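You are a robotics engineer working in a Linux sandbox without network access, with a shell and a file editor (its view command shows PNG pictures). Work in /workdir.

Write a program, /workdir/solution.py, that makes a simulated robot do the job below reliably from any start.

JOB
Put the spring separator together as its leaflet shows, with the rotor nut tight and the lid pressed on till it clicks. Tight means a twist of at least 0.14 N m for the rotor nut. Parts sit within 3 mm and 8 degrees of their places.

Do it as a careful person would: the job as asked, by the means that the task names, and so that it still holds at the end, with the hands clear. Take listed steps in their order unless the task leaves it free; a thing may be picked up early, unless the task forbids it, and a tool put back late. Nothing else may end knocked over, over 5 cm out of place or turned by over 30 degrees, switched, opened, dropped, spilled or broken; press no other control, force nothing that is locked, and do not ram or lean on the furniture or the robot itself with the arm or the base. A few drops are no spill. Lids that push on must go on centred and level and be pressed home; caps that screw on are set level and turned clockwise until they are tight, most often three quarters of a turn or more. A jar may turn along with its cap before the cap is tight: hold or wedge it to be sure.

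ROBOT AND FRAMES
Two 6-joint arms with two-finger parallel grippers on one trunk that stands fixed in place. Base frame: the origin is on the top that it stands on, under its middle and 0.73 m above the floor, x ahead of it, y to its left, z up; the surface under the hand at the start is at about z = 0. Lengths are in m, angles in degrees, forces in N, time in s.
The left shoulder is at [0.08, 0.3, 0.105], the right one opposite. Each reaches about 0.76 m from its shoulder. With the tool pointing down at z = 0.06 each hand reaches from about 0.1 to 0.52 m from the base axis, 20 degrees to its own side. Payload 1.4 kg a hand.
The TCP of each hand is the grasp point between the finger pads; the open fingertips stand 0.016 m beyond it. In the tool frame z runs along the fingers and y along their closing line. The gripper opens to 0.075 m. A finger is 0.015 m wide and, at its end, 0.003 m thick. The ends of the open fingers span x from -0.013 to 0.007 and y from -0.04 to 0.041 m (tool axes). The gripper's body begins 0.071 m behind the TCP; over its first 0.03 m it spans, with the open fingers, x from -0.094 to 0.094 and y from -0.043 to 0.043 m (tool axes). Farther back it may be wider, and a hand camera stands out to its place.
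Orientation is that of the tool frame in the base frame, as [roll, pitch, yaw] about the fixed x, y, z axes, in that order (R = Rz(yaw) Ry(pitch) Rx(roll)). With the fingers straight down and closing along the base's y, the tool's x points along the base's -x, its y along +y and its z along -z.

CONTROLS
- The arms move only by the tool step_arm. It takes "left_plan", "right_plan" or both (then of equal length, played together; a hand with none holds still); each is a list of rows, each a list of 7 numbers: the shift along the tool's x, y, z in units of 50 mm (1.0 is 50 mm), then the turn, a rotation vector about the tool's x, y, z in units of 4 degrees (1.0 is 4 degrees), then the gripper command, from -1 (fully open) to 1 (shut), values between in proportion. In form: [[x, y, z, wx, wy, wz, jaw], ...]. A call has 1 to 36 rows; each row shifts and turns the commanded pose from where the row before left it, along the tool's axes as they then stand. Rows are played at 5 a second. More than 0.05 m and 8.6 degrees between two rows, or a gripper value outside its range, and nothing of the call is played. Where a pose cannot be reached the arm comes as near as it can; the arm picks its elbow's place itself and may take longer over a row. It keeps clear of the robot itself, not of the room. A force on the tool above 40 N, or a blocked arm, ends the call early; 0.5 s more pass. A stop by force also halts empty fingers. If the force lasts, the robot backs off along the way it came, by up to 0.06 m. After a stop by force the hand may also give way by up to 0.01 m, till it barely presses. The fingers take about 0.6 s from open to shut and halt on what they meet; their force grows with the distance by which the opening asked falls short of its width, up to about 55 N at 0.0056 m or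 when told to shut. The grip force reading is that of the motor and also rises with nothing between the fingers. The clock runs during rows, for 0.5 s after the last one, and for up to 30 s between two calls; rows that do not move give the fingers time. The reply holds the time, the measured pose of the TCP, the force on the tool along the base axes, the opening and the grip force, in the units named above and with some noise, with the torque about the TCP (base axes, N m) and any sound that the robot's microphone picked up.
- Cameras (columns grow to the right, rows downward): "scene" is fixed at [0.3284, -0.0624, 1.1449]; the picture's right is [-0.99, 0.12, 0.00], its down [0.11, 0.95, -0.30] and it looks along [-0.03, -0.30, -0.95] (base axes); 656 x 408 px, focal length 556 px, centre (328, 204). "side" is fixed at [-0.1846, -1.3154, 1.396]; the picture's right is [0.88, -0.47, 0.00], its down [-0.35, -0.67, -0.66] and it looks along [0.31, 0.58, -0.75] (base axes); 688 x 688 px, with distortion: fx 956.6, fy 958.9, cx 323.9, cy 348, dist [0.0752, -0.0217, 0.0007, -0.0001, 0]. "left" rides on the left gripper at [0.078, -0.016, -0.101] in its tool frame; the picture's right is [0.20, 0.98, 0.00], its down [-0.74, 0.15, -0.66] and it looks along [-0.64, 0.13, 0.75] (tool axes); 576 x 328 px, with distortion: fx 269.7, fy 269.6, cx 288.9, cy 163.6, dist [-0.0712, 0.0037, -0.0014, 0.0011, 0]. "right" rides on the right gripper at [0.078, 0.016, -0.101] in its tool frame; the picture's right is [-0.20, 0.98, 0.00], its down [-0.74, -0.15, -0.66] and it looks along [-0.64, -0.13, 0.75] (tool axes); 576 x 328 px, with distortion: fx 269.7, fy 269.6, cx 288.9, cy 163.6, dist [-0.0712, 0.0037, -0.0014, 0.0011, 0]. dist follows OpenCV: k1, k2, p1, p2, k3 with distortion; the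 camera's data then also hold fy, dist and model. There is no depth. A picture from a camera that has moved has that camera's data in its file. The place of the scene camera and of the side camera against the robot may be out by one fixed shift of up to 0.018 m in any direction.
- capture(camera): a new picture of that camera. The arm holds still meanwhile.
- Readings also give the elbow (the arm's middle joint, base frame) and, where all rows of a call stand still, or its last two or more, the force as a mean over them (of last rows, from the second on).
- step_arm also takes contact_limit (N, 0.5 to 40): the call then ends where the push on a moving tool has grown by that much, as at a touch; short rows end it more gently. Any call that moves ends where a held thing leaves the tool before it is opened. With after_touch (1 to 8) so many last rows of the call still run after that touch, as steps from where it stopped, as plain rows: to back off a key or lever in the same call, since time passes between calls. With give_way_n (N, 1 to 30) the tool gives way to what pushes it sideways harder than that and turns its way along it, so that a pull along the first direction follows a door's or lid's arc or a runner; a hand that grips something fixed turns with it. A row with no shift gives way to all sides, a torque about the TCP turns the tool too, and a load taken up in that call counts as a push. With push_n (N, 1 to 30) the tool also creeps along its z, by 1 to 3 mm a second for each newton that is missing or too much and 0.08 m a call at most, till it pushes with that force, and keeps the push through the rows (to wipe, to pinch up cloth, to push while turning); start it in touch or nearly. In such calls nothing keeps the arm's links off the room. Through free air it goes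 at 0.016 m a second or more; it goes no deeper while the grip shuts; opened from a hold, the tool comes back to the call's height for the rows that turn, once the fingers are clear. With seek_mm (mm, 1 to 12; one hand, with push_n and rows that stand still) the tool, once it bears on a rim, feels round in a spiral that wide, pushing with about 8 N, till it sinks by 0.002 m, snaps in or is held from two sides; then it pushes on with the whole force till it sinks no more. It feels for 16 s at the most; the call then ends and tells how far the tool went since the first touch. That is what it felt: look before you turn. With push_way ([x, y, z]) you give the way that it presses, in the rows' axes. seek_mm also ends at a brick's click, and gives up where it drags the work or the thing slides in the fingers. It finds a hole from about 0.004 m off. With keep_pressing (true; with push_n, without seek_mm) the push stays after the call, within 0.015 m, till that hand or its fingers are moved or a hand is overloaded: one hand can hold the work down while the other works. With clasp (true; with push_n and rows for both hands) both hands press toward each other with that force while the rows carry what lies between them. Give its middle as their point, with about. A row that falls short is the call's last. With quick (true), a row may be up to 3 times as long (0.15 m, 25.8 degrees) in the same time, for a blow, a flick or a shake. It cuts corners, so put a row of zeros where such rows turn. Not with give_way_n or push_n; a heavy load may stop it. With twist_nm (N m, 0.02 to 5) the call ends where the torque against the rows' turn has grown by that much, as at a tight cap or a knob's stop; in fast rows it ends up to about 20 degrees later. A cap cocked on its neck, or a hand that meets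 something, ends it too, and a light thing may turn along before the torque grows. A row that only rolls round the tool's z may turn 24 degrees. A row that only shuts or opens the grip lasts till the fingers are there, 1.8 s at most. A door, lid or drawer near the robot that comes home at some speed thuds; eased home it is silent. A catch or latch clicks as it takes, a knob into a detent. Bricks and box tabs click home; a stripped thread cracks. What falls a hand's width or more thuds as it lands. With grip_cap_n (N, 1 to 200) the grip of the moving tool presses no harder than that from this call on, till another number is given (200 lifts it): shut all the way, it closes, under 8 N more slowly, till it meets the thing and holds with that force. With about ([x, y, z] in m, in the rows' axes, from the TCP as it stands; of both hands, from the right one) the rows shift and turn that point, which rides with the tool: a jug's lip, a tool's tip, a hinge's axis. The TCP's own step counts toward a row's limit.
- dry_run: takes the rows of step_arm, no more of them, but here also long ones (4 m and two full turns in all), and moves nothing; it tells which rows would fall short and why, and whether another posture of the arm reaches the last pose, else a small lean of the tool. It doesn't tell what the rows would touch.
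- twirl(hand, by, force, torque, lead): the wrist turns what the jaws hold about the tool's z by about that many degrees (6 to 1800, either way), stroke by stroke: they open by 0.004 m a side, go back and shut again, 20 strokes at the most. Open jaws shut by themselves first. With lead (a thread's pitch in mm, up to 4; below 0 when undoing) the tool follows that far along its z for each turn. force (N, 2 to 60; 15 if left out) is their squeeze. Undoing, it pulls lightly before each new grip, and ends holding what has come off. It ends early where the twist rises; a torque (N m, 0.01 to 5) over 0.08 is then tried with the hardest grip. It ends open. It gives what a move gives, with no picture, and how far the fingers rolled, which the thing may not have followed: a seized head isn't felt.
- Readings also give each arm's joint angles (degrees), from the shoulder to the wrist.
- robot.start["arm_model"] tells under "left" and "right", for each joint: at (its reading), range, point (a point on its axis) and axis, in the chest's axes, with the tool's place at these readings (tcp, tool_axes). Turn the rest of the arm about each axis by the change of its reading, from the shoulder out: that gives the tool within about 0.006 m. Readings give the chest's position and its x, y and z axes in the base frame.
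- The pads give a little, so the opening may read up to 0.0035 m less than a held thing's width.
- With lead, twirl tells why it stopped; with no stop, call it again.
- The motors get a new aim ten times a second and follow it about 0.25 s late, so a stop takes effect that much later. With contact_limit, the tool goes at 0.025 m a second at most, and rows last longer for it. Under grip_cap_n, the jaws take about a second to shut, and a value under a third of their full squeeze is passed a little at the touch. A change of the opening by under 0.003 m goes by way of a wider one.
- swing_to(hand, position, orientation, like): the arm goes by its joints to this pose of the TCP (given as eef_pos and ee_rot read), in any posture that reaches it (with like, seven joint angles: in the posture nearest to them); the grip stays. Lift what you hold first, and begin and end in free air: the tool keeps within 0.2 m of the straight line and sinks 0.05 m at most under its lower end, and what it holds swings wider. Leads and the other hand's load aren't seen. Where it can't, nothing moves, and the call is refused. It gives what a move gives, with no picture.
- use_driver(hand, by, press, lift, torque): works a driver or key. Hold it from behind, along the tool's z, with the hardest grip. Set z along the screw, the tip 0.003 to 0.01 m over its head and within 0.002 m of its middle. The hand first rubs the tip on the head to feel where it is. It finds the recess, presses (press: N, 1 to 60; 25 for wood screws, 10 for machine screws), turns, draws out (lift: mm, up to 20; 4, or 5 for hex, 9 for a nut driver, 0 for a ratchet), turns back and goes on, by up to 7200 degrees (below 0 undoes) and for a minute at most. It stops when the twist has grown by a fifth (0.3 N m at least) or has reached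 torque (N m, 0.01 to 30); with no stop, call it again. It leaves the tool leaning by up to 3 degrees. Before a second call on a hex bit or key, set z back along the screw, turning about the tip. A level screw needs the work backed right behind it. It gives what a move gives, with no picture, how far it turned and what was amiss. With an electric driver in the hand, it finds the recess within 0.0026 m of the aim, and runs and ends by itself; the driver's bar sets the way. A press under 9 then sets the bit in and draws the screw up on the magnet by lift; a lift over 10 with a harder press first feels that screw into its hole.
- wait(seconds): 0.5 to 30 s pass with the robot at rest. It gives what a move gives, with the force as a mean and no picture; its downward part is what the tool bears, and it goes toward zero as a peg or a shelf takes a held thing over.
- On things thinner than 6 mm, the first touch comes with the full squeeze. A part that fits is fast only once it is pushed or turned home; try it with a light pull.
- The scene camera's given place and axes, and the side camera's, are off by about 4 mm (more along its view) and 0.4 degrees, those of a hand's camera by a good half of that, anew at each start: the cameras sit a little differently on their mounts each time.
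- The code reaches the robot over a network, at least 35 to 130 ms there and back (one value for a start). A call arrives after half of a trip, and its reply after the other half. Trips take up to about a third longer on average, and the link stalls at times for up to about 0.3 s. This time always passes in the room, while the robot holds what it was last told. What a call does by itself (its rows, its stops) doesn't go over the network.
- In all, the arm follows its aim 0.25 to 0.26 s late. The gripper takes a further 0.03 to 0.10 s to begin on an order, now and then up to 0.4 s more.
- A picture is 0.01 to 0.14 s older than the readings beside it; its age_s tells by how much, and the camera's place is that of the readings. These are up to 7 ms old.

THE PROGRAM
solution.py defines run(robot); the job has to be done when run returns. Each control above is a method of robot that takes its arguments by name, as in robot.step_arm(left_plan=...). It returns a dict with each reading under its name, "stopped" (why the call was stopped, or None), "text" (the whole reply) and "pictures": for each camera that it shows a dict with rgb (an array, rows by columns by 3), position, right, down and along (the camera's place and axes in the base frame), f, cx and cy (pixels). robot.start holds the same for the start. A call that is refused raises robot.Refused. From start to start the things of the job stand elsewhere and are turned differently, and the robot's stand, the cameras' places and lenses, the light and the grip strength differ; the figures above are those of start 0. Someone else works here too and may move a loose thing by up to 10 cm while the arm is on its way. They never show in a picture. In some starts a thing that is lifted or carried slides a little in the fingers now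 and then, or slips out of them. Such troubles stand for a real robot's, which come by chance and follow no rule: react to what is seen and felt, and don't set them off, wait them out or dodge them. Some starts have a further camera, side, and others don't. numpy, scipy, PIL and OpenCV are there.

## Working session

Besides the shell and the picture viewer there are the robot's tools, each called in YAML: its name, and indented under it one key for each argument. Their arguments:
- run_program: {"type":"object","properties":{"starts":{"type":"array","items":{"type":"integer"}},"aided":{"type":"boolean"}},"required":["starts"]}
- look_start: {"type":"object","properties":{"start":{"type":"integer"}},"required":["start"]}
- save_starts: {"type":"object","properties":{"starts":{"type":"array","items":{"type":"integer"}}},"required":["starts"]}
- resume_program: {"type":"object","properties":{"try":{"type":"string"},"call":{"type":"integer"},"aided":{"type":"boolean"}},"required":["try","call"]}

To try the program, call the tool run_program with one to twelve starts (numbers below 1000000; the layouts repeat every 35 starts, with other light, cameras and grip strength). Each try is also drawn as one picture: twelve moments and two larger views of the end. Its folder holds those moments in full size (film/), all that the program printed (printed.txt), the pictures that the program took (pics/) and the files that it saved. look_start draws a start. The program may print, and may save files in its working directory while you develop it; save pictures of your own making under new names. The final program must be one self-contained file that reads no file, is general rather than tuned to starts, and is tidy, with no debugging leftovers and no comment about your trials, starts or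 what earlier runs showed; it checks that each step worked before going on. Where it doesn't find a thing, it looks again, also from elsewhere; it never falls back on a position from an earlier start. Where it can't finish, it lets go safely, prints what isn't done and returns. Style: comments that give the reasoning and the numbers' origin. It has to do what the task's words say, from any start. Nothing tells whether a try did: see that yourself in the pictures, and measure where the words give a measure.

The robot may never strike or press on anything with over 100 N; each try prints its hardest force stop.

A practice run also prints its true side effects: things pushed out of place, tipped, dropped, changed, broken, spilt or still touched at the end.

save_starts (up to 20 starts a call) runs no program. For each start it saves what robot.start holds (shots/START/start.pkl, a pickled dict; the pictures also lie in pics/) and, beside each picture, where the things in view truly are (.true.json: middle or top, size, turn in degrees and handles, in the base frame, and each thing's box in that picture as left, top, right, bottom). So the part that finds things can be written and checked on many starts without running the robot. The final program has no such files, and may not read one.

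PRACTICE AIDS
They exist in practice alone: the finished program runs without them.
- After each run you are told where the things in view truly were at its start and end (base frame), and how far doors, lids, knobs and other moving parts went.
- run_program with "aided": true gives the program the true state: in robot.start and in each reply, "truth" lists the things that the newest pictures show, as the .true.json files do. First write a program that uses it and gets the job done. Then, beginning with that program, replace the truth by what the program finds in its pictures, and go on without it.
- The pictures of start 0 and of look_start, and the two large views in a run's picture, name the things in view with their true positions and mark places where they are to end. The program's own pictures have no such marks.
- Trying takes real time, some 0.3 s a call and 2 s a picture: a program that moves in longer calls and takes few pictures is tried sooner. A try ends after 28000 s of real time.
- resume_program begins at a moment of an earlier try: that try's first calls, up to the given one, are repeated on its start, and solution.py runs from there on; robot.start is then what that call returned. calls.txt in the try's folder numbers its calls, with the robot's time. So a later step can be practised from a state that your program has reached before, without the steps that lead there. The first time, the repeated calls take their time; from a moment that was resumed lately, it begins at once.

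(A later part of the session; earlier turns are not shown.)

```bash
cd /workdir; wc src/*.py; ls runs | tail -20; cat src/p8_work.py
```

```text
    97    376   2818 src/p1_math.py
   205   1371   9648 src/p2_shapes.py
   285   2104  16163 src/p3_view.py
   337   2267  17046 src/p4_arm.py
   198   1346  10301 src/p5_world.py
   238   1953  15442 src/p6_look.py
   366   2834  22134 src/p7_plan.py
   559   3024  27040 src/p8_work.py
    95    483   4203 src/p9_debug.py
  2380  15758 124795 total
027_start55
027_start60
027_start64
028_start46
029_start13
029_start16
029_start18
029_start6
030_start17
030_start19
030_start21
030_start22
030_start23
030_start24
030_start26
030_start27
030_start28
030_start30
030_start31
030_start88
# ---------------------------------------------------------------- the work

# After a miss, the aim moves by these mm along the tool's x and y; x first, which the camera judges worse.
RETRIES = np.array([(0, 0, 0), (1.2, 0, 0), (-1.2, 0, 0), (0, 1.2, 0), (0, -1.2, 0), (2.6, 0, 0), (-2.6, 0, 0)])
TIGHT = 0.32  # N m as read: the job's 0.14, the wrist's own friction (up to 0.12), and some to spare
# The job takes about 20 steps. It is given up after so many steps, or setbacks, or a third as many alike.
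STEPS, PATIENCE = 100, 21


class Insertion:
    """Small moves of a held part at its seat. Heights are those of its foot over the seat."""

    def __init__(self, world, arm, turned):
        self.world, self.arm, self.part, self.turned = world, arm, arm.load, turned
        self.aside = np.zeros(3)

    @property
    def seat(self):
        return shift(self.aside) @ self.part.place @ self.turned

    @property
    def offset(self):
        """How the part lies to its seat: x, y, its height, and its turns."""
        return twist_of(inverse(self.seat) @ self.arm.pose @ self.arm.grip)

    @property
    def height(self):
        return self.offset[2]

    def joints(self, height, offsets=np.zeros(6)):
        arm = self.arm
        return arm.joints_for(arm.eased(self.seat @ shift(height * Z) @ motion(offsets) @ inverse(arm.grip)))

    def note(self, what):
        arm = self.arm
        log('   ' + what, self.offset, 'F', arm.force, 'M', arm.torque, 'lag', arm.joints - arm.aim, 'open %.1f' % arm.opening)

    def look(self):
        view = self.world.look(self.arm)
        self.world.follow_load(view)
        return view

    def hover(self, height):
        """Go to this height; gives how far to the side the part then is."""
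        self.arm.play(self.arm.joint_line(self.arm.aim, self.joints(height), 6))
        self.note('hover %.1f' % height)
        return length(self.offset[:2])

    def centre(self, entry, retry):
        """Bring the part onto its mark, just over an entry. The joints stick and slip, so it takes a few goes."""
        self.aside = length(retry) * unit(self.arm.pose[:3, :3] @ retry * [1, 1, 0])
        self.hover(entry + 7)
        self.look()
        for height in (3.5, 2, 1.5, 1.5, 1.5, 1.5):
            if self.hover(entry + height) < 0.5 and height < 3:
                return

    def rub(self, height, radius, rows=36):
        """Readings that spiral out to this radius and back. A rim that is twisted meanwhile slips more easily."""
        t = np.linspace(0, 1, rows + 1)[1:]
        swell, phase = radius * np.minimum(1.2 * t, 6 - 6 * t), 2 * np.pi * rows / 9 * t
        path = self.joints(height, np.c_[swell * np.cos(phase), swell * np.sin(phase), np.zeros((rows, 3)),
                                         self.part.twist * np.sin(phase / 2)])
        return path[(self.arm.chain.margin(path) > 0) | (t == 1)]

    def press(self, force):
        """Push straight down with about this force."""
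        self.arm.play([self.joints(self.height) + self.arm.springs(-force * Z)] * 2, free=False)
        self.note('press %.1f' % force)

    def enter(self, entry):
        """Get the part past an entry. A command 4 mm too deep presses with 2.5 N."""
        for retry in RETRIES:
            self.centre(entry, retry)
            for rubbing in (False, True):
                if rubbing:
                    self.arm.play(self.rub(self.height - 2, 2), free=False)
                self.arm.play([self.joints(entry - 4.5)] * 2, free=False)
                self.note('rubbed' if rubbing else 'down')
                if self.height < entry - 2.5:
                    return
        raise Setback('the %s does not go in' % self.part.name)

    def bed(self):
        """Take the part down to its seat, and rub it where it sticks."""
        self.arm.play(self.arm.joint_line(self.arm.aim, self.joints(-1.5), 3), free=False)
        for force in (2.5, 4, 7):
            self.press(force)
            if self.height < 2:
                return
            self.arm.play(self.rub(self.height - force, force / 2, 18), free=False)
        if self.height > 4:  # any less may be the part's droop in the fingers: the camera will tell
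            raise Setback('the %s sticks on its way in' % self.part.name)

    def slot(self, entry):
        """Lower the gate into the chute.

        Under 1 N on the overhanging chute tips the loose drum, and the arm can't feel that little. So
        the blade goes down by short steps, and the camera tells whether the chute went down with it.
        """
        drum = self.part.carrier
        for retry in RETRIES:
            self.centre(entry, retry)
            level, seat = drum.pose, self.seat
            for depth in (1, 2.5, 4, 5.5):
                self.arm.play(self.rub(entry - depth, 1.5, 18) if depth < 2 else self.joints(entry - depth))
                seen = self.look().fits[drum]
                self.note('slot %.1f' % depth); log('   drum', twist_of(inverse(level) @ drum.pose))
                if not seen or angle_between(level[:3, 2], drum.pose[:3, 2]) > 2.5:
                    break
                if self.height < entry - 3.5:
                    for height in (entry - 8, 5, 1.5):  # let go any higher, it may tip out
                        self.hover(height)
                    return
            self.arm.line(self.arm.eased(seat @ shift((entry + 7) * Z) @ inverse(self.arm.grip)))
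            self.world.search_seat(self.world.view(self.arm), drum)
            if not drum.in_place:
                break
        raise Setback('the gate does not go in')

    def catch(self):
        """Tells whether the nut rests on its thread, some 5 mm up. Upside down, it drops right over the stud."""
        for _ in range(3):
            self.press(2.5)
        return self.height > 1.5

    def stroke(self, first, last):
        """Turn the nut clockwise between these angles, under a light push; tells whether it came tight.

        On a tight nut the pads slip at about 0.5 N m, and soon roll off it. The robot's own stop on twist
        can't tell that from the joints' friction, so the twist is read after every short turn.
        """
        arm, yaw, step = self.arm, first, 24
        while yaw - step >= last:
            yaw -= step
            self.turned = turn(Z, yaw)
            path = self.joints(self.height, np.outer([2, 1, 0], np.eye(6)[5] * step / 3))
            arm.play(path + arm.springs(-2.5 * Z), free=False)
            self.note('twist %.0f' % yaw)
            if arm.torque[2] > TIGHT and step < 24:
                return True
            step = 3 if arm.torque[2] > 0.19 else 24  # a rise is tested by slow turns
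        return False

    def click(self):
        """Press the lid ever harder until it clicks, at 11 to 14 N; tells whether it did."""
        for force in (5, 9, 12, 15, 18, 22, 27):
            self.press(force)
            if 'snap' in self.arm.heard or 'click' in self.arm.heard:
                return True
        return False


class Fitter:
    def __init__(self, robot):
        self.world = World(robot)
        self.planner = Planner(self.world)
        self.calibrated = set()

    # ------------------------------------------------------------ looking

    def travel(self, arm, joints):
        """Go to a posture. After a brisk stop the links swing for a second, which the readings don't show."""
        for _ in range(2):  # a row that starts at a joint's end may fall a little short
            way = np.vstack([arm.aim, self.planner.way(arm, joints)])
            if arm.play(np.vstack([way[1:-1], joints + np.outer([0.5, 0.2, 0.05, 0, 0, 0, 0], way[-2] - joints)])):
                return
            if arm.reply['stopped']:
                break
        arm.barred.append(joints)
        raise Setback('the %s arm was stopped on its way' % arm.name)

    def park(self, arm):
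        if np.abs(arm.joints - arm.home).max() > 5:
            self.travel(arm, arm.home)

    def choose_homes(self):
        """Each arm waits swung outward, as far as the wall lets it."""
        for arm in self.world.arms:
            outward = np.sign(arm.foot[1]) * arm.chain.signs[0]
            homes = np.array([[70 * outward, *UPRIGHT, 0], [35 * outward, *UPRIGHT, 0], [0, *DRAWN_IN, 0]])
            arm.home = homes[self.planner.clearance(arm, homes).argmax()]

    def take_stock(self):
        world = self.world
        for camera in world.cameras:
            world.look(camera, world.robot.start['pictures'][camera.name], search=True)
        for arm in world.arms:
            arm.play(arm.joint_line(arm.aim, arm.aim - [0, 20, 0, 0, 0, 0]))  # up, from whatever it starts beside

    def inspect(self, arm, point, distances=(220, 260), apart=0, along=0 * Z):
        """Look at a point from a near posture with a free view; if it can be,
        `apart` degrees from the present one and `along` a line."""
        self.park(self.world.other(arm))
        postures = self.planner.vantages(arm, point, distances)
        if not len(postures):
            postures = self.planner.vantages(arm, point, (190, 240, 320), 12, 40)
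        if not len(postures):
            raise Setback('the %s hand gets no view of %s' % (arm.name, point.round()))
        far = np.abs(postures - arm.joints).max(1)
        costs = far + 500 * (far < apart) + 8 * np.maximum(12 - self.planner.sight(arm, postures, point), 0)
        costs -= 400 * np.abs(unit(arm.camera(postures, arm.errors)[:, :3, 3] - point) @ along)
        self.travel(arm, postures[costs.argmin()])
        return self.world.look(arm, search=True)

    def examine(self, arm, part):
        """Get the arm's own camera to see a part, from up to three sides; else it isn't where it was thought to be."""
        try:
            for apart in (0, 40, 60):
                if part.spot and arm not in part.spot.seen_by:
                    self.inspect(arm, part.middle, apart=apart)
        finally:
            if part.spot and arm not in part.spot.seen_by:
                part.lost(part.pose)

    def overlook(self, swing=None):
        """Look from above, with the arms at home or the main one drawn in and swung elsewhere."""
        world = self.world
        self.park(world.other(world.main))
        self.park(world.main) if swing is None else self.travel(world.main, np.r_[swing, DRAWN_IN, 0])
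        for camera in world.cameras:
            world.look(camera, search=True)

    def find(self, thing):
        """Look for a thing from above, with the arm aside one way and another; then at its seat; then all over."""
        world, thing.sought = self.world, True
        for swing in (None, 0, 50):
            self.overlook(swing)
            if not thing.spot and not swing and thing in world.parts and thing.carrier.seated and thing.let_downs:
                if world.search_seat(self.inspect(world.main, apply(thing.place, thing.shape.middle[None])[0]), thing):
                    thing.seated = thing is world.nut or thing.in_place and thing is not world.lid
            if thing.spot:
                return
        points = [np.array([x, y, 20.0]) for x in (200, 380) for y in range(-550, 200, 150)]
        for point in thing.let_downs[-1:] + points:
            arm = min(world.arms, key=lambda arm: length(arm.foot - point))
            self.park(world.other(arm))
            if len(self.planner.vantages(arm, point * [1, 1, 0], (280, 340))):
                self.inspect(arm, point * [1, 1, 0], (280, 340))
            if thing.spot:
                return
        del thing.let_downs[:-1]  # it may be at one of those places after all
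        raise Setback('the %s is nowhere to be seen' % thing.name)

    def calibrate(self, arm, thing):
        """Look at a thing from postures that differ as much as they can: this shows the arm's errors."""
        self.park(self.world.other(arm))
        postures = self.planner.vantages(arm, thing.middle, (210, 250), 35)
        if len(postures):
            chosen = [np.abs(postures - arm.joints).max(1).argmin()]
            for _ in range(6):
                chosen.append(length((postures[:, None] - postures[chosen]) * [1, 1, 1, 1, 1, 0.5]).min(1).argmax())
            for joints in sorted(postures[chosen], key=lambda joints: joints[5]):
                self.travel(arm, joints)
                self.world.look(arm, mark=thing)
        self.calibrated.add(arm)

    def verify(self, part, view=None):
        """Make sure that a part lies in its seat; where it doesn't, it has to be fitted again."""
        world = self.world
        if view and view.fits.get(part) and part.in_place and part is not world.gate:
            return
        # One view says little about depth, so a doubt is settled by more. The gate's lean shows only edge on.
        middle = apply(part.place, part.shape.middle[None])[0]
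        distances, along = ((180, 220), part.place[:3, 1]) if part is world.gate else ((220, 260), 0 * Z)
        for apart in (15, 30, 50):
            view = self.inspect(world.main, middle, distances, apart, along)
            seen = view.fits.get(part) or world.search_seat(view, part)
            log('verify', part.name, bool(seen), part.offset)
            if seen and part.in_place:
                return
        # A nut that is still on its stud is never pulled at, only screwed on further; a leaning gate is squared.
        part.slack = part.loose
        part.seated = part is world.nut or part is world.gate and part.in_place
        if not seen:
            part.lost(part.place)
        raise Setback('the %s is not in its seat' % part.name)

    # ------------------------------------------------------------ handling

    def grasp(self, arm, part, hold):
        def tool():
            return part.pose @ hold.turned @ hold.grasp.pose

        self.park(self.world.other(arm))
        planned, arm.gap = tool(), hold.gap
        self.travel(arm, arm.joints_for(arm.drawn_back(planned)))
        # A last look: the part or a neighbour may have been moved meanwhile.
        seen = self.world.look(arm, search=True).fits.get(part)
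        if not part.spot or length((tool() - planned)[:3, 3]) > 6:
            raise Setback('the %s is not where it was' % part.name)
        if not seen and not part.spot.doubted:
            part.spot.doubted = True
            part.spot.seen_by.discard(arm)
            raise Setback('the %s wants a second look' % part.name)
        if self.planner.clearance(arm, arm.joints_for(tool())[None], self.planner.scene(gone=[part]), hold.gap)[0] < 1:
            raise Setback('something is in the way of the hand')
        arm.close_in(tool())
        off = twist_of(inverse(arm.pose) @ tool())
        if length(off[:3]) > 3.5:
            arm.barred.append(arm.joints_for(tool()))
            arm.draw_back()
            raise Setback('the hand does not get to the ' + part.name)
        arm.shut()
        log('shut', off, arm.opening, twist_of(inverse(arm.pose) @ tool()))
        if abs(arm.opening - hold.grasp.width + 1.5) > 4:  # the pads give by up to 3.5 mm
            arm.open()
            arm.draw_back()
            part.spot.seen_by.discard(arm)
            raise Setback('the fingers missed the ' + part.name)
        # The pads centre the part and square it up; along them it stays where it was.
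        arm.take(part, motion(off * [1, 0, 1, 0, 1, 0]) @ inverse(hold.grasp.pose))
        part.spot = None

    def lift(self, arm):
        for rider in self.world.parts:
            if rider.carrier is arm.load and rider.seated:
                rider.lost(rider.pose)
        arm.line(arm.eased(shift(RISE * Z) @ arm.told))
        self.world.follow_load(self.world.look(arm))

    def shove(self, arm, part, tool, by):
        """Push a part along the table; it has to be found anew."""
        self.park(self.world.other(arm))
        arm.gap, before = 0, part.middle
        self.travel(arm, arm.joints_for(arm.drawn_back(tool)))
        self.world.look(arm, search=True)
        if part.spot and length(part.middle - before) < 6:
            tool = shift((part.middle - before) * [1, 1, 0]) @ tool
            arm.close_in(tool)
            if length((tool - arm.pose)[:3, 3]) < 3.5:
                arm.line(shift(by) @ arm.told)
                part.lost(shift(0.8 * by) @ part.pose)
            else:
                arm.barred.append(arm.joints_for(tool))
            arm.draw_back()

    def holding(self, arm, stop=None):
        """The cost of bringing the load, as it is held, to a stop or its seat; and the hold for that."""
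        grasp = Grasp(inverse(arm.grip), arm.opening, 0)
        return Station(self.planner, arm, arm.load, self.planner.scene(), stop, [grasp], leave=stop is not None).carry()

    def bring(self, arm, stop=None):
        """Carry the load to just over a stop or its seat; gives the turn of it that suits the arm best there."""
        for _ in range(3):
            hold = self.holding(arm, stop)[1]
            if not hold:
                break
            arm.gap = hold.gap
            over = shift(arm.load.over * Z) @ arm.load.place if stop is None else shift(RISE * Z) @ stop
            self.travel(arm, arm.joints_for(arm.eased(over @ hold.turned @ hold.grasp.pose)))
            self.world.follow_load(self.world.look(arm))
            slid = twist_of(arm.grip @ hold.grasp.pose)
            if length(slid[:3]) < 3 and length(slid[3:]) < 4:
                return hold.turned
        raise Setback('the %s cannot be put there as it is held' % arm.load.name)

    def release(self, arm, spot):
        part = arm.load
        arm.open()
        part.spot = spot
        arm.draw_back()
        return self.world.look(arm)

    def put_down(self, arm, place):
        held = place @ self.bring(arm, place)
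        arm.settle(shift(5 * Z) @ held @ inverse(arm.grip), 2)
        arm.line(shift(-7 * Z) @ arm.told, free=False)
        self.release(arm, Spot(place, STANDING * [0.07, 0.07, 1, 1, 1, 0.05]))

    def set_aside(self, arm):
        """Put the load down wherever it can be as it is held; if need be tilted, or from a little way up."""
        part = arm.load
        tilted = part.shape.resting(arm.pose @ arm.grip)
        for lies, drop in [*product(part.rests, (0, 4, 8)), *product([tilted], (0, 10, 25))]:
            places = self.planner.free_places(part, [shift(drop * Z) @ lies])
            cost, place = min(((self.holding(arm, place)[0], place) for place in places),
                              key=lambda pair: pair[0], default=(np.inf, None))
            if cost < np.inf:
                self.put_down(arm, place)
                if drop or lies is tilted:
                    part.lost(place)
                return
        raise Setback('there is no place to put the %s down' % part.name)

    # ------------------------------------------------------------ fitting

    def insert(self, arm):
        part, world = arm.load, self.world
        job = Insertion(world, arm, self.bring(arm))
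        # The nut goes on near the start of a stroke, leaving room for its twist.
        yaws = self.planner.strokes(arm, part, 6, inverse(arm.grip))[3:] if part is world.nut else ()
        if len(yaws):
            job.turned = turn(Z, yaws[0])
        try:
            job.hover(part.over)
            for entry in part.entries:
                (job.slot if part is world.gate else job.enter)(entry)
            if not part.slack:
                job.bed()
        except Setback:
            if arm.load:
                job.hover(part.over)
            raise
        if part is world.nut and part.let_downs and not job.catch():  # after a fall, pictures hardly tell
            job.hover(part.over)
            arm.take(part, arm.grip @ part.rests[2])
            raise Setback('the nut is upside down')
        if len(yaws):  # the first stroke starts the thread while the nut is still held level
            job.stroke(yaws[0], yaws[-1])
        if part is world.lid:
            if not job.click():
                job.hover(part.over)
                raise Setback('the lid does not click')
            part.slack = None
        log('seated', part.name, job.offset)
        part.seated = True
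        place = part.place @ shift(np.clip(job.height, 0, 7) * (part is world.nut) * Z)
        view = self.release(arm, Spot(place, SLOTTED if part is world.gate else SEATED, part.pivot))
        log('released', part.name, part.offset)
        self.verify(part, view)

    def tighten(self, arm, nut):
        """Screw the nut down, stroke by stroke. The thread takes about five turns."""
        # One height serves all strokes, as the pads are longer than the nut's travel.
        grasps = [grasp for grasp in nut.grasps if grasp.cost == 0 and grasp.pose[2, 2] < -0.85]
        runs = [self.planner.strokes(arm, nut, 2, grasp.pose) for grasp in grasps]
        grasp, yaws = max(zip(grasps, runs), key=lambda pair: len(pair[1]) + 50 * -pair[0].pose[2, 2])
        if len(yaws) < 5:
            raise Setback('the arm cannot turn the nut')
        log('tighten', yaws[0], yaws[-1], grasp.pose[2, 2])
        tools = nut.place @ shift(2 * Z) @ turn(Z, yaws) @ grasp.pose
        self.park(self.world.other(arm))
        arm.gap = NUT_GAP
        self.travel(arm, arm.joints_for(arm.drawn_back(tools[0])))
        for _ in range(3600 // (yaws[0] - yaws[-1])):
            arm.settle(tools[0], 1.5)
            arm.shut()
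            if abs(arm.opening - grasp.width + 1.5) > 4:
                arm.open()
                break
            arm.take(nut, inverse(grasp.pose))
            if Insertion(self.world, arm, turn(Z, yaws[0])).stroke(yaws[0], yaws[-1]):
                nut.slack = None
            arm.open()
            if not nut.slack:
                break
            arm.play(arm.joints_for(tools[length((tools - arm.pose)[:, :3, 0]).argmin()::-1]))
        arm.draw_back()
        nut.spot = Spot(nut.place, SEATED * [1, 1, 3, 1, 1, 1])
        view = self.world.look(arm)
        log('tightened', twist_of(inverse(nut.place) @ nut.pose))
        self.verify(nut, view)
        if nut.slack:
            raise Setback('the nut does not come tight')

    def square(self, arm, gate):
        """Stand the gate upright in its slot, by a pinch of its broad faces."""
        pinches = [grasp for grasp in gate.grasps if grasp.width < 12]
        for limit in (3.5, 5, 6):  # a lean is measured to a degree or two; each pinch risks a little
            if length(gate.offset[3:]) < limit:
                gate.slack = None
                return
            hold = limit < 6 and Station(self.planner, arm, gate, self.planner.scene(), gate.place, pinches).carry()[1]
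            log('square', gate.offset, hold and (hold.gap, hold.grasp.pose[2, 2]))
            if hold:
                arm.gap, tool = hold.gap, hold.turned @ hold.grasp.pose
                self.travel(arm, arm.joints_for(arm.drawn_back(gate.place @ tool)))
                self.world.look(arm)
                arm.close_in(gate.place @ tool)
                arm.shut()
                log('pinched', arm.opening, twist_of(inverse(arm.pose) @ gate.place @ tool))
                arm.open()
                arm.draw_back()
                gate.spot = Spot(gate.place, SLOTTED, gate.pivot)
                self.verify(gate)
        gate.seated = False
        raise Setback('the gate leans in its slot')

    def carry_out(self, move):
        """Do a planned move, once the arm has seen the part with its own camera."""
        arm, part = move[:2]
        log('ERRAND', arm.name, part.name, *(['shove>'] if isinstance(move, Shove) else ['seat' if move.stop is None else (move.stop[:3, 3].round(), round(move.stop[2, 1], 1)), 'w', move.hold.grasp.width, 'gap', move.hold.gap, 'down %.2f' % -(part.pose @ move.hold.turned @ move.hold.grasp.pose)[2, 2], 'cam %.0f' % (move.hold.grasp.pose @ arm.eye)[2, 3]]), 't', arm.reply['t'])
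        if arm not in self.calibrated:
            self.calibrate(arm, part)
        elif arm not in part.spot.seen_by:
            self.examine(arm, part)
        elif isinstance(move, Shove):
            self.shove(*move)
        else:
            self.grasp(arm, part, move.hold)
            self.lift(arm)
            self.insert(arm) if move.stop is None else self.put_down(arm, move.stop)
            arm.barred.clear()

    def advance(self):
        """Take the next step that is wanting; tells whether there was one."""
        world = self.world
        for arm in world.arms:
            if arm.load:
                self.set_aside(arm)
        if not world.base.spot:
            self.find(world.base)
        if world.main not in self.calibrated:
            self.choose_homes()
            if len(world.things) < 11:
                self.overlook()
            self.calibrate(world.main, world.base)
        for part in world.parts:
            if part.seated and not part.in_place and part not in (world.rotor, world.nut):
                self.verify(part)
        part = next((part for part in world.parts if part.slack or not part.seated), None)
        if not part:
            view = self.inspect(world.main, world.drum.middle)  # a last look at all that shows from outside
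            for part in (world.cup, world.drum, world.gate, world.lid, world.hopper):
                self.verify(part, view)
            return False
        # Whatever has gone astray is looked for first, lest something be put down on it.
        missing = [thing for thing in [world.rest] + world.parts if not thing.spot and (thing is part or not thing.sought)]
        if missing:
            self.find(missing[-1])
        elif part.seated:
            (self.tighten if part is world.nut else self.square)(world.main, part)
        else:
            self.carry_out(self.planner.next_move(part))
        return True

    def leave(self):
        """Put down what is still held, take the hands away, and tell what isn't done."""
        world = self.world
        for arm in 2 * sorted(world.arms, key=lambda arm: not arm.load):  # one may be in the other's way at first
            arm.barred.clear()
            try:
                if arm.load:
                    self.set_aside(arm)
                self.park(arm)
            except (Setback, world.robot.Refused) as setback:
                print('Setback:', setback)
        wanting = [part.name for part in world.parts if part.slack or not part.seated]
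        print('Not fitted: ' + ', '.join(wanting) if wanting else 'The separator is put together.')


def main(robot, fitter=None):
    if not fitter:
        fitter = Fitter(robot)
        fitter.take_stock()
    setbacks = []
    for _ in range(STEPS):
        checkpoint(fitter)
        try:
            if not fitter.advance():
                break
        except (Setback, robot.Refused) as setback:
            log('SETBACK', setback)
            print('Setback:', setback)
            setbacks.append(str(setback))
            if len(setbacks) == PATIENCE or setbacks.count(str(setback)) == PATIENCE // 3:
                break
    fitter.leave()
```

```bash
cd /workdir; cat src/p5_world.py src/p6_look.py
```

```text
# ---------------------------------------------------------------- what is where

# How sure a place is, as a shift and a turn about the base axes.
STANDING = np.array([30, 30, 0.2, 0.2, 0.2, 30])   # flat on the table, anywhere
PROPPED = np.array([30, 30, 4, 8, 8, 30])          # perhaps on the edge of something
SEATED = np.array([1.5, 1.5, 1, 1.5, 1.5, 3])       # in its seat, with the play that it has there
SLOTTED = np.array([0.8, 0.8, 1.2, 6, 6, 3])       # the gate, which can lean about its slot
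ASKEW = np.array([3, 3, 4, 4, 4, 4])               # at its seat, but perhaps not in it
HELD = np.array([0.5, 0.6, 0.5, 1, 1.5, 1.5])      # just grasped, along and about the tool's axes
SLIDE = np.array([2, 0.7, 3, 2, 5, 3])             # after sliding in the fingers
LEEWAY = np.array([1, 1, 1, 1.5, 1.5, 1.5])        # added when searching, in case of a nudge
SQUARE = np.eye(4)[None]
WOBBLE = np.array([0.2, 0.2, 0.2, 0.06, 0.06, 0.06])  # what the arm's error model leaves unexplained


class Spot:
    """One place of a thing, from being put there until being moved. Its pictures stay true for the arms' errors."""

    def __init__(self, pose, spread, pivot=0):
        """The `spread` holds for the point `pivot` mm up the thing's axis."""
        self.pose, self.first, self.spread, self.pivot = pose, pose, spread, pivot
        self.seen_by, self.doubted, self.propped = set(), False, spread is PROPPED
        self.vague = False  # seen only from afar after a fall, which doesn't tell which way up it is
        self.plainness = 0.8 if self.propped else 1  # edges are fainter in the shade of a prop
        own = np.kron(np.eye(2), pose[:3, :3]) @ adjoint(shift(-pivot * Z))
        self.firmness = own.T @ np.diag(1 / spread ** 2.0) @ own


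class Thing:
    pivot = 0  # the height about which it leans, if it does

    def __init__(self, name, shape, colour, period, rests=((0, 0, 0),)):
        """It looks the same after a turn by `period` (0 if round). `rests` are the turns
        with which it can lie on the table: the usual one, then those after a fall."""
        self.name, self.shape, self.colour, self.period = name, shape, colour, period
        self.rests = [shape.resting(motion([0, 0, 0, *rest])) if any(rest) else np.eye(4) for rest in rests]
        self.spot = None
        self.seated = self.sought = False
        self.let_downs = []  # places where it was expected and wasn't

    def lost(self, place):
        self.let_downs.append(apply(place, self.shape.middle[None])[0])
        self.spot, self.seated, self.sought = None, False, False

    @property
    def pose(self):
        return self.spot.pose

    @property
    def middle(self):
        return apply(self.pose, self.shape.middle[None])[0]

    def distance(self, points):
        return self.shape.distance(apply(inverse(self.pose), points))


class Grasp(NamedTuple):
    pose: np.ndarray  # of the tool, in the part's frame
    width: float
    cost: float


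class Part(Thing):
    """A thing to be fitted: how it is held, and where it goes."""
    grasps = ()
    slants = SQUARE  # how it may stand to its seat as it goes in
    tips = SQUARE, SQUARE  # how it may be tipped when it is left on the table, standing and lying
    loose = slack = None  # the mm and degrees that it may be off until it is tightened, squared or pressed home

    def held(self, width, faces, depths, asides=(0,), cost=0, leans=np.arange(0, 136, 7.5)):
        """Add grasps, leaning every way. The pads close across `width` along the y of the frames `faces`,
        with the fingertips `depths` beyond their origins; the deeper the better."""
        choices = product(range(len(faces)), np.union1d(leans, np.negative(leans)), depths, asides)
        face, lean, deep, aside = np.transpose(list(choices))
        poses = faces[face.astype(int)] @ turn(Y, lean) @ DOWN @ shift(np.c_[aside - TIP_MIDDLE, 0 * deep, deep - TIP])
        # The fingers have to miss the rest of the part, open or shut, even when 1.5 mm too deep.
        fingers = np.vstack(Arm.fingers(width + 2) + Arm.fingers(width + 16)) + 1.5 * Z
        points = apply(poses, fingers[fingers[:, 2] > -45]).astype(np.float32)
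        free = self.shape.distance(points.reshape(-1, 3)).reshape(len(poses), -1).min(1) > 0.3
        costs = cost + 2 * (max(depths) - deep) + np.abs(aside - np.median(asides))
        self.grasps += tuple(Grasp(pose, width, cost) for pose, cost in zip(poses[free], costs[free]))

    def fitted(self, carrier, at, entries, over, twist):
        """Its foot comes to lie `at` in the carrier's frame. It comes straight down from `over` mm higher,
        and has to be on its mark at each of the heights `entries`, where it may be twisted to and fro."""
        self.carrier, self.seat, self.entries, self.over, self.twist = carrier, shift(at), entries, over, twist

    @property
    def place(self):
        return (self.carrier.pose if self.carrier.seated else self.carrier.place) @ self.seat

    @property
    def offset(self):
        """How far its middle is from where it belongs, and how it is turned."""
        middle = shift(self.shape.middle)
        offs = twist_of(inverse(self.place @ self.turns @ middle) @ self.pose @ middle)
        return offs[np.abs(offs[:, 5]).argmin()] * [1, 1, 1, 1, 1, bool(self.period)]

    @property
    def in_place(self):
        """Within 2.5 mm and 6 degrees of its seat, inside the job's 3 and 8."""
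        off, (proud, lean) = self.offset, self.slack or (0, 0)
        return max(length(off[:2]), off[2] - proud) < 2.5 and length(off[3:]) < 6 + lean

    @property
    def turns(self):
        """The turns about its axis that make no difference."""
        return turn(Z, np.arange(0, 360, self.period or 15))


class Survey:
    """All fits so far, solved together for the places of the things and the errors of the cameras and arms."""

    def __init__(self, rigs):
        self.rigs, self.spots, self.sightings = rigs, [], []
        self.solve()

    @staticmethod
    def whitened(fit):
        """The fit as six equations of unit noise, root @ twist = target, allowing for the camera's wobble."""
        A = adjoint(inverse(fit.pose))
        keep = inverse(np.eye(6) + fit.H @ (A @ np.diag(WOBBLE ** 2) @ A.T + fit.slop))
        values, vectors = np.linalg.eigh(keep @ fit.H)
        roots = np.sqrt(np.maximum(values, 1e-4))
        return roots[:, None] * vectors.T, vectors.T @ keep @ fit.b / roots

    def surprise(self, fit, spot):
        """Chi squared of the fit against what was known; about 6 if the thing is still at this spot."""
        root, target = self.whitened(fit)
        miss = target - root @ twist_of(inverse(fit.view.pose @ fit.pose) @ spot.pose)
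        return miss @ np.linalg.solve(np.eye(6) + root @ self.doubt(fit.view, spot) @ root.T, miss)

    def add(self, fit, spot):
        if spot not in self.spots:
            self.spots.append(spot)
        self.sightings.append((fit.view.rig, fit.view.joints, spot, fit.pose, *self.whitened(fit)))
        self.solve()
        fit.view.refresh()

    def _columns(self, owner):
        first = 0
        for other in self.rigs + self.spots:
            size = 6 if isinstance(other, Spot) else len(other.errors)
            if other is owner:
                return np.arange(first, first + size)
            first += size

    @staticmethod
    def _offsets(rig, joints, places, seen):
        """The twist from each fit to where the survey has the thing, and its change with the rig's errors."""
        errors = rig.errors + 1e-3 * np.eye(len(rig.errors) + 1)[:, None, 1:]
        twists = twist_of(inverse(rig.camera(joints, errors) @ seen) @ places)
        return twists[0], np.moveaxis(twists[1:] - twists[0], 0, -1) / 1e-3

    def solve(self, rounds=2):
        size = sum(len(rig.errors) for rig in self.rigs) + 6 * len(self.spots)
        columns = {owner: self._columns(owner) for owner in self.rigs + self.spots}
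        for lap in range(rounds):
            H, b = np.zeros((size, size)), np.zeros(size)
            for spot in self.spots:
                H[np.ix_(columns[spot], columns[spot])] = spot.firmness
                b[columns[spot]] = spot.firmness @ twist_of(inverse(spot.pose) @ spot.first)
            for rig in self.rigs:
                H[columns[rig], columns[rig]] = 1 / rig.spread ** 2
                b[columns[rig]] = -rig.errors / rig.spread ** 2
                own = [sighting for sighting in self.sightings if sighting[0] is rig]
                if not own:
                    continue
                _, joints, spots, seen, roots, wanted = zip(*own)
                offsets, slopes = self._offsets(rig, np.array(joints), np.array([s.pose for s in spots]), np.array(seen))
                for i, (spot, root, target) in enumerate(zip(spots, roots, wanted)):
                    miss = target - root @ offsets[i]
                    J = np.hstack([root @ slopes[i], root])
                    # A fit that disagrees with all the rest is a wrong one; a new one gets its say first.
                    fresh = lap == 0 and own[i] is self.sightings[-1]
                    weight = 1 if fresh else 1 / (1 + miss @ miss / 30)
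                    both = np.r_[columns[rig], columns[spot]]
                    H[np.ix_(both, both)] += weight * J.T @ J
                    b[both] += weight * J.T @ miss
            self.covariance = inverse(H)
            step = self.covariance @ b
            for rig in self.rigs:
                rig.errors = rig.errors + step[columns[rig]]
            for spot in self.spots:
                spot.pose = spot.pose @ motion(step[columns[spot]])

    def doubt(self, view, spot):
        """The covariance of a spot's pose as this view should see it, in the thing's frame."""
        seen = view.from_base @ spot.pose
        slopes = self._offsets(view.rig, view.joints[None], spot.pose, seen)[1][0]
        A, rig = adjoint(inverse(seen)), self._columns(view.rig)
        doubt = A @ np.diag(WOBBLE ** 2) @ A.T
        if spot not in self.spots:
            return doubt + slopes @ self.covariance[np.ix_(rig, rig)] @ slopes.T + inverse(spot.firmness)
        J, both = np.hstack([slopes, np.eye(6)]), np.r_[rig, self._columns(spot)]
        return doubt + J @ self.covariance[np.ix_(both, both)] @ J.T


class World:
    """The things on the table and the robot's ways of looking at them."""

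    def __init__(self, robot):
        self.robot = robot
        self.arms = [Arm(robot, 'right'), Arm(robot, 'left')]
        pictures = robot.start['pictures']
        self.cameras = [FixedCamera(name, pictures[name]) for name in ('scene', 'side') if name in pictures]
        self.survey = Survey(self.arms + self.cameras)
        self.base = Thing('base', base_shape(), 'grey', 360)
        self.base.seated = True
        upright, over = (0, 0, 0), (0, 180, 0)
        self.cup = Part('catch cup', cup_shape(), 'blue', 0, [upright, (0, 87, 0), over])
        self.rotor = Part('rotor', rotor_shape(), 'orange', 90)
        self.nut = Part('rotor nut', nut_shape(), 'steel', 0, [upright, (0, 90, 0), over])
        self.drum = Part('drum', drum_shape(), 'cream', 360, [upright, (89.4, 12.5, -12.5), (-89.4, 12.5, 12.5)])
        self.gate = Part('chute gate', gate_shape(), 'black', 180, [(0, 90, 0), (90, 0, 0), over])
        self.lid = Part('lid', lid_shape(), 'blue', 0)
        self.hopper = Part('hopper', hopper_shape(), 'orange', 0, [upright, (0, 63.7, 0), over])
        self.cup.held(55, shift([50 * Z]), (10, 6))
        self.rotor.held(20, shift(19.5 * Z) @ turn(Z, np.arange(0, 90, 15)), (7, 5, 3, 1))
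        self.nut.held(24.2, shift([8 * Z]), (5, 3.5, 2, 0.5))
        for x in (62, 72, 88):
            self.drum.held(24, shift([x, 0, 37]) @ turn(Z, [0, 180]), (7,), cost=(x - 62) / 5)
        wall = turn(Z, np.arange(0, 360, 30))[:, None] @ shift([0, 38.75, 58]) @ turn(Z, [0, 180])
        self.drum.held(5, wall.reshape(-1, 4, 4), (5,), asides=(1, 4.5, 8), cost=30)
        self.gate.held(21.6, shift([29.3 * Z]), (3.5, 2, 0.5, -1), asides=(-1, 0, 1), leans=range(33, 62, 4))
        self.gate.held(21.6, shift([29.3 * Z]), (3.5, 1.5, -0.5, -2.5), asides=(-6, -3, 0, 3, 6), leans=range(60, 151, 10))
        self.gate.held(37, motion([[0, 0, 18.5, 90, 0, 0]]) @ turn(Y, 90) @ turn(Z, [0, 180]), (3.5, 2, 0.5), cost=8)
        self.gate.held(11.2, shift(29.3 * Z) @ turn(Z, [90]), (4, 2), cost=4, leans=range(0, 92, 7))
        self.lid.held(32, shift([20 * Z]), (6, 4, 2, 0))
        self.hopper.held(56, shift([41 * Z]), (8, 5))
        # These serve after a fall: the chute of a lying drum, and the foot of an upturned cup or hopper.
        flanks = shift([72, 0, 36.75]) @ turn(X, [-90, 90])[:, None] @ turn(Z, [0, 180])
        self.drum.held(21.5, flanks.reshape(-1, 4, 4), (6,), cost=10, leans=(0, 15, 30))
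        self.cup.held(50.3, shift([10 * Z]), (6,), cost=10, leans=(120, 135, 150))
        self.hopper.held(20.4, shift([6 * Z]), (5, 3), cost=10, leans=(120, 130, 140, 150))
        self.cup.fitted(self.base, (98, 0, 5.5), (6.5,), over=25, twist=5)
        self.rotor.fitted(self.base, (0, 0, 73), (36, 22), over=48, twist=22)
        self.nut.fitted(self.base, (0, 0, 99), (10,), over=28, twist=22)
        self.drum.fitted(self.base, (0, 0, 70), (8,), over=54, twist=3)
        self.gate.fitted(self.drum, (68, 0, 29), (18.5,), over=30, twist=2)
        self.lid.fitted(self.drum, (0, 0, 54.8), (7.2,), over=22, twist=3.5)
        self.hopper.fitted(self.lid, (0, 0, 12.5), (14.5,), over=27, twist=12)
        # The slot is cut in a thin plate and is 1.4 mm wider than the blade, so the gate can lean by 20 degrees.
        self.gate.pivot = 17.5
        self.gate.slants = shift(17.5 * Z) @ turn(Y, [0, -4, 4, -8, 8, -12, 12]) @ shift(-17.5 * Z)
        # Let go with about half the tilt that would topple it, a part rights itself.
        for part, axis, tilts in ((self.cup, Y, (22, 22)), (self.nut, Y, (22, 14)), (self.drum, X, (26, 0)),
                                  (self.gate, Z, (0, 14)), (self.hopper, Y, (8, 26))):
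            part.tips = [turn(axis, [0, -tilt, tilt]) for tilt in tilts]
        for part, loose in ((self.nut, (5.5, 0)), (self.lid, (5.5, 0)), (self.gate, (0, 20))):
            part.loose = part.slack = loose
        self.rest = Thing('gate rest', rest_shape(), 'wood', 180)
        self.leaflets = [Thing('leaflet', leaflet_shape(), 'paper', 360) for _ in range(2)]
        self.parts = [self.cup, self.rotor, self.nut, self.drum, self.gate, self.lid, self.hopper]

    @property
    def things(self):
        return [thing for thing in [self.base, self.rest] + self.leaflets + self.parts if thing.spot]

    @property
    def main(self):
        """The arm that does the fitting; the other only fetches what that one can't reach."""
        return min(self.arms, key=lambda arm: length(arm.foot - self.base.middle) if self.base.spot else 0)

    def other(self, arm):
        return self.arms[arm is self.arms[0]]

    def view(self, rig, picture=None):
        """A picture, with the robot's own parts marked in it."""
        picture = picture or self.robot.capture(camera=rig.name)['pictures'][rig.name]
        joints = np.zeros(6)
        if rig in self.arms:
            # The picture's own pose is given ten times as finely as the tool's.
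            taken = frame([picture['right'], picture['down'], picture['along']], picture['position'])
            joints = rig.joints = rig.chain.joints_for(taken @ inverse(rig.seat))
        view = View(picture, rig, joints)
        view.solids = self.others(view, None)
        balls = np.vstack([POLE] + [arm.balls(arm.joints) for arm in self.arms if arm is not rig])
        if rig in self.arms:  # a hand's camera sees its own arm up to the wrist
            balls = np.vstack([balls, np.c_[rig.link_balls(joints), rig.chain.radii][rig.chain.carriers < 3]])
        view.cover_balls(apply(view.from_base, balls[:, :3]), balls[:, 3] + 6)
        if rig in self.arms:
            for finger in rig.fingers(rig.opening):
                view.cover_block(apply(inverse(rig.eye), finger), 5)
            view.cover_block(apply(inverse(rig.eye), PALM_FACE), 5)
        return view

    def others(self, view, thing):
        """What may hide the thing in this view."""
        placed = [(other, other.pose) for other in self.things]
        placed += [(arm.load, arm.pose @ arm.grip) for arm in self.arms if arm.load]
        return [(other.shape, view.from_base @ place) for other, place in placed if other is not thing]

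    def note(self, thing, fit, spot):
        thing.spot = spot
        spot.seen_by.add(fit.view.rig)
        self.survey.add(fit, spot)

    def track(self, view, thing):
        """Fit a thing where it should be. If it is plainly not there, forget its place."""
        spot = thing.spot
        pose, others = view.from_base @ spot.pose, self.others(view, thing)
        share = view.outline(thing.shape, pose, others)[3]
        if share < 0.15 or (view.rig in self.arms and length(pose[:3, 3]) > 450):
            return None
        if spot.vague and view.rig in self.arms:
            if share > 0.7:
                self.search(view, thing, thing.middle)
            return None
        fit = view.find_near(thing, pose, others, self.survey.doubt(view, spot) + np.diag(LEEWAY ** 2))
        if not fit or fit.merit < 0.36 or self.survey.surprise(fit, spot) > 40: log('    track', thing.name, 'share %.2f' % share, fit and 'merit %.2f chi %.1f' % (fit.merit, self.survey.surprise(fit, spot)))
        loose = thing in self.parts and not thing.seated
        if fit and fit.merit > (0.31 if loose else 0.36) * spot.plainness:
            limit = 15 if loose and share > 0.7 and length(pose[:3, 3]) < 190 else 40  # a close look counts most
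            if self.survey.surprise(fit, spot) < limit or thing is self.base and fit.merit > 0.5:  # the base can't move
                self.note(thing, fit, spot)
                return fit
            if thing in self.parts and share > (0.25 if thing.seated else 0.4):  # it has been nudged, along the table or in its seat's play
                place = view.pose @ fit.pose
                slid = shift((place - spot.pose)[:3, 3] * [1, 1, 0]) @ spot.pose
                self.note(thing, fit, Spot(place if thing.seated else slid, spot.spread, spot.pivot))
                return fit
        elif loose and share > 0.7 and (not fit or fit.merit < 0.22) and view.rig in (*self.arms, *spot.seen_by):
            thing.lost(spot.pose)  # a fixed camera that has never seen it may have an elbow in its way
        return None

    def search_seat(self, view, part):
        """Look for a part at its seat, however it lies there; tells whether it was seen."""
        spot = Spot(part.place @ shift(2 * Z), np.maximum(ASKEW, SLOTTED * (part is self.gate)), part.pivot)
        fit = view.find_near(part, view.from_base @ spot.pose, self.others(view, part), self.survey.doubt(view, spot))
        log('search seat', part.name, fit and 'merit %.2f share %.2f' % (fit.merit, fit.share))
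        if fit and fit.merit > 0.38 and fit.share > 0.3:
            self.note(part, fit, spot)
            return True
        return False

    def search(self, view, thing, near=None):
        """Look for a thing all over the picture, or `near` a point; tells whether it was found."""
        others, afar = self.others(view, thing), view.rig not in self.arms
        reach, swing = max(20, 0.7 * thing.shape.radius), 180
        if thing in self.leaflets:  # they stand in a row at the back, facing the robot
            seeds, reach, swing = [(500, y, 0) for y in range(-500, 601, 100)], 70, 6
        else:
            seeds = list(view.blobs(thing, others)[:6]) if near is None else [near * [1, 1, 0]]
        if self.base.spot and (thing is self.gate or thing.let_downs):  # these may lie on the base's plate
            seeds += [seed + 6.5 * Z for seed in seeds if self.base.distance(seed[None] + 3 * Z) < 10]
        found = [(0, None)]
        for toppled, lies in enumerate(thing.rests):
            # Only what has gone astray may have toppled.
            if toppled and (not thing.let_downs or afar and best_of(found)[0] > 0.55):
                break
            for seed in seeds:
                score, place = view.find_on_table(thing, seed, lies, others, reach, swing)
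                if score < 0.4 or self.overlaps(thing, place):
                    continue
                spot = Spot(place, PROPPED if self.propped(thing, place) else STANDING, thing.pivot)
                spot.vague = afar and bool(thing.let_downs) and len(thing.rests) > 1
                fit = view.align(thing, view.from_base @ place, others, self.survey.doubt(view, spot), score)
                if fit and fit.sure:
                    middle = apply(place, thing.shape.middle[None])
                    doubts = sum(length(middle - old)[0] < 15 for old in thing.let_downs)
                    if thing in self.parts and self.base.spot and middle[0, 1] > self.base.pose[1, 3] + 340:
                        doubts += 2  # the other kit's parts lie there, and some look alike from afar
                    merit = fit.merit * min(1, 0.4 + 0.7 * fit.share) * 0.85 ** doubts
                    log('   cand', toppled, '%.2f' % merit, middle[0].round())
                    # With more ways of lying to choose from, more specks fit one of them by chance.
                    if merit > (0.48 if toppled and near is None else 0.4 * spot.plainness):
                        found.append((merit, (fit, spot)))
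        best = best_of(found)[1]
        log('search', view.rig.name, thing.name, np.sort([f[0] for f in found])[:0:-1].round(2)[:4], best and (apply(best[1].pose, thing.shape.middle[None])[0].round(), round(best[1].pose[2, 2], 2), best[1].spread is PROPPED))
        if best:
            self.note(thing, *best)
        return bool(best)

    def propped(self, thing, place):
        """Whether the thing may not lie flat there: a leaflet, or a lying part that all but touches something."""
        points = apply(place, thing.shape.points[::4])
        return thing in self.leaflets or place[2, 2] < 0.99 and any(
            other.distance(points).min() < 4 for other in self.things if other is not thing)

    def overlaps(self, thing, place):
        """Whether the thing would stand in another there, or on an arm's mounting plate."""
        middle = apply(place, thing.shape.middle[None])[0]
        if any((np.abs(middle - arm.foot) < PLATE)[:2].all() for arm in self.arms):
            return True
        if thing in self.leaflets:
            return any(other.spot and length(other.middle - middle) < 400 for other in self.leaflets)
        if thing is not self.base and self.base.spot and self.base.distance(middle[None]) < 1:
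            return True
        return any(other not in (thing, self.base) and length((other.middle - middle)[:2]) < 25 for other in self.things)

    def follow_load(self, view):
        """Bring the held part's place in the fingers up to date.

        The camera sees it from the same side every time, so a second picture adds nothing, and one
        says little about its distance. The grasp told that better, unless the part has slid since.
        """
        arm = view.rig
        part, A = arm.load, adjoint(inverse(arm.anchor) @ shift(10 * Z))
        held, slid = (A @ np.diag(spread ** 2) @ A.T for spread in (HELD, SLIDE))
        pose, others = inverse(arm.eye) @ arm.grip, self.others(view, part)
        fits = [view.find_near(part, pose, others, wider * slid) for wider in (0.25, 1, 4)]
        # A wide search may lay all edges of a thin part on one strong line, so a far fit has to be the better by far.
        offs = [(twist_of(inverse(pose) @ fit.pose), fit) for fit in fits if fit and fit.merit > 0.36]
        fit = best_of([(fit.merit - 0.007 * off @ inverse(slid) @ off, fit) for off, fit in offs] + [(0.25, None)])[1]
        if not fit:
            log('  load', part.name, 'NOT SEEN', [f and round(f.merit, 2) for f in fits])
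            return
        root, target = Survey.whitened(fit)
        miss = target - root @ twist_of(inverse(arm.eye @ fit.pose) @ arm.anchor)
        for doubt in (held, slid):
            pull = np.linalg.solve(np.eye(6) + root @ doubt @ root.T, miss)
            arm.grip = arm.anchor @ motion(doubt @ root.T @ pull)
            log('  load', part.name, 'merit %.2f share %.2f chi %.1f' % (fit.merit, fit.share, miss @ pull), 'off anchor', twist_of(shift(-10 * Z) @ arm.grip @ inverse(arm.anchor) @ shift(10 * Z)), 'open %.1f' % arm.opening)
            if miss @ pull < 25:
                break
        if doubt is slid:
            arm.anchor = arm.grip

    def look(self, rig, picture=None, search=False, mark=None):
        """Take a picture and bring all places up to date by it; but not if it fails to show the `mark`."""
        view = self.view(rig, picture)
        view.fits = {}
        for thing in sorted(self.things, key=lambda thing: thing is not mark):
            if thing not in self.leaflets and (mark in (None, thing) or view.fits.get(mark)):
                view.fits[thing] = self.track(view, thing)
        log('look', rig.name, ' '.join('%s %.2f' % (t.name[-5:], f.merit) for t, f in view.fits.items() if f))
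        if search:
            # Of two things of one colour, the one whose model doesn't fit the other comes first.
            for thing in (*self.leaflets, self.base, self.drum, self.lid, self.cup, self.rotor, self.hopper,
                          self.rest, self.gate, self.nut):
                if not thing.spot and not any(arm.load is thing for arm in self.arms):
                    self.search(view, thing)
        return view
```

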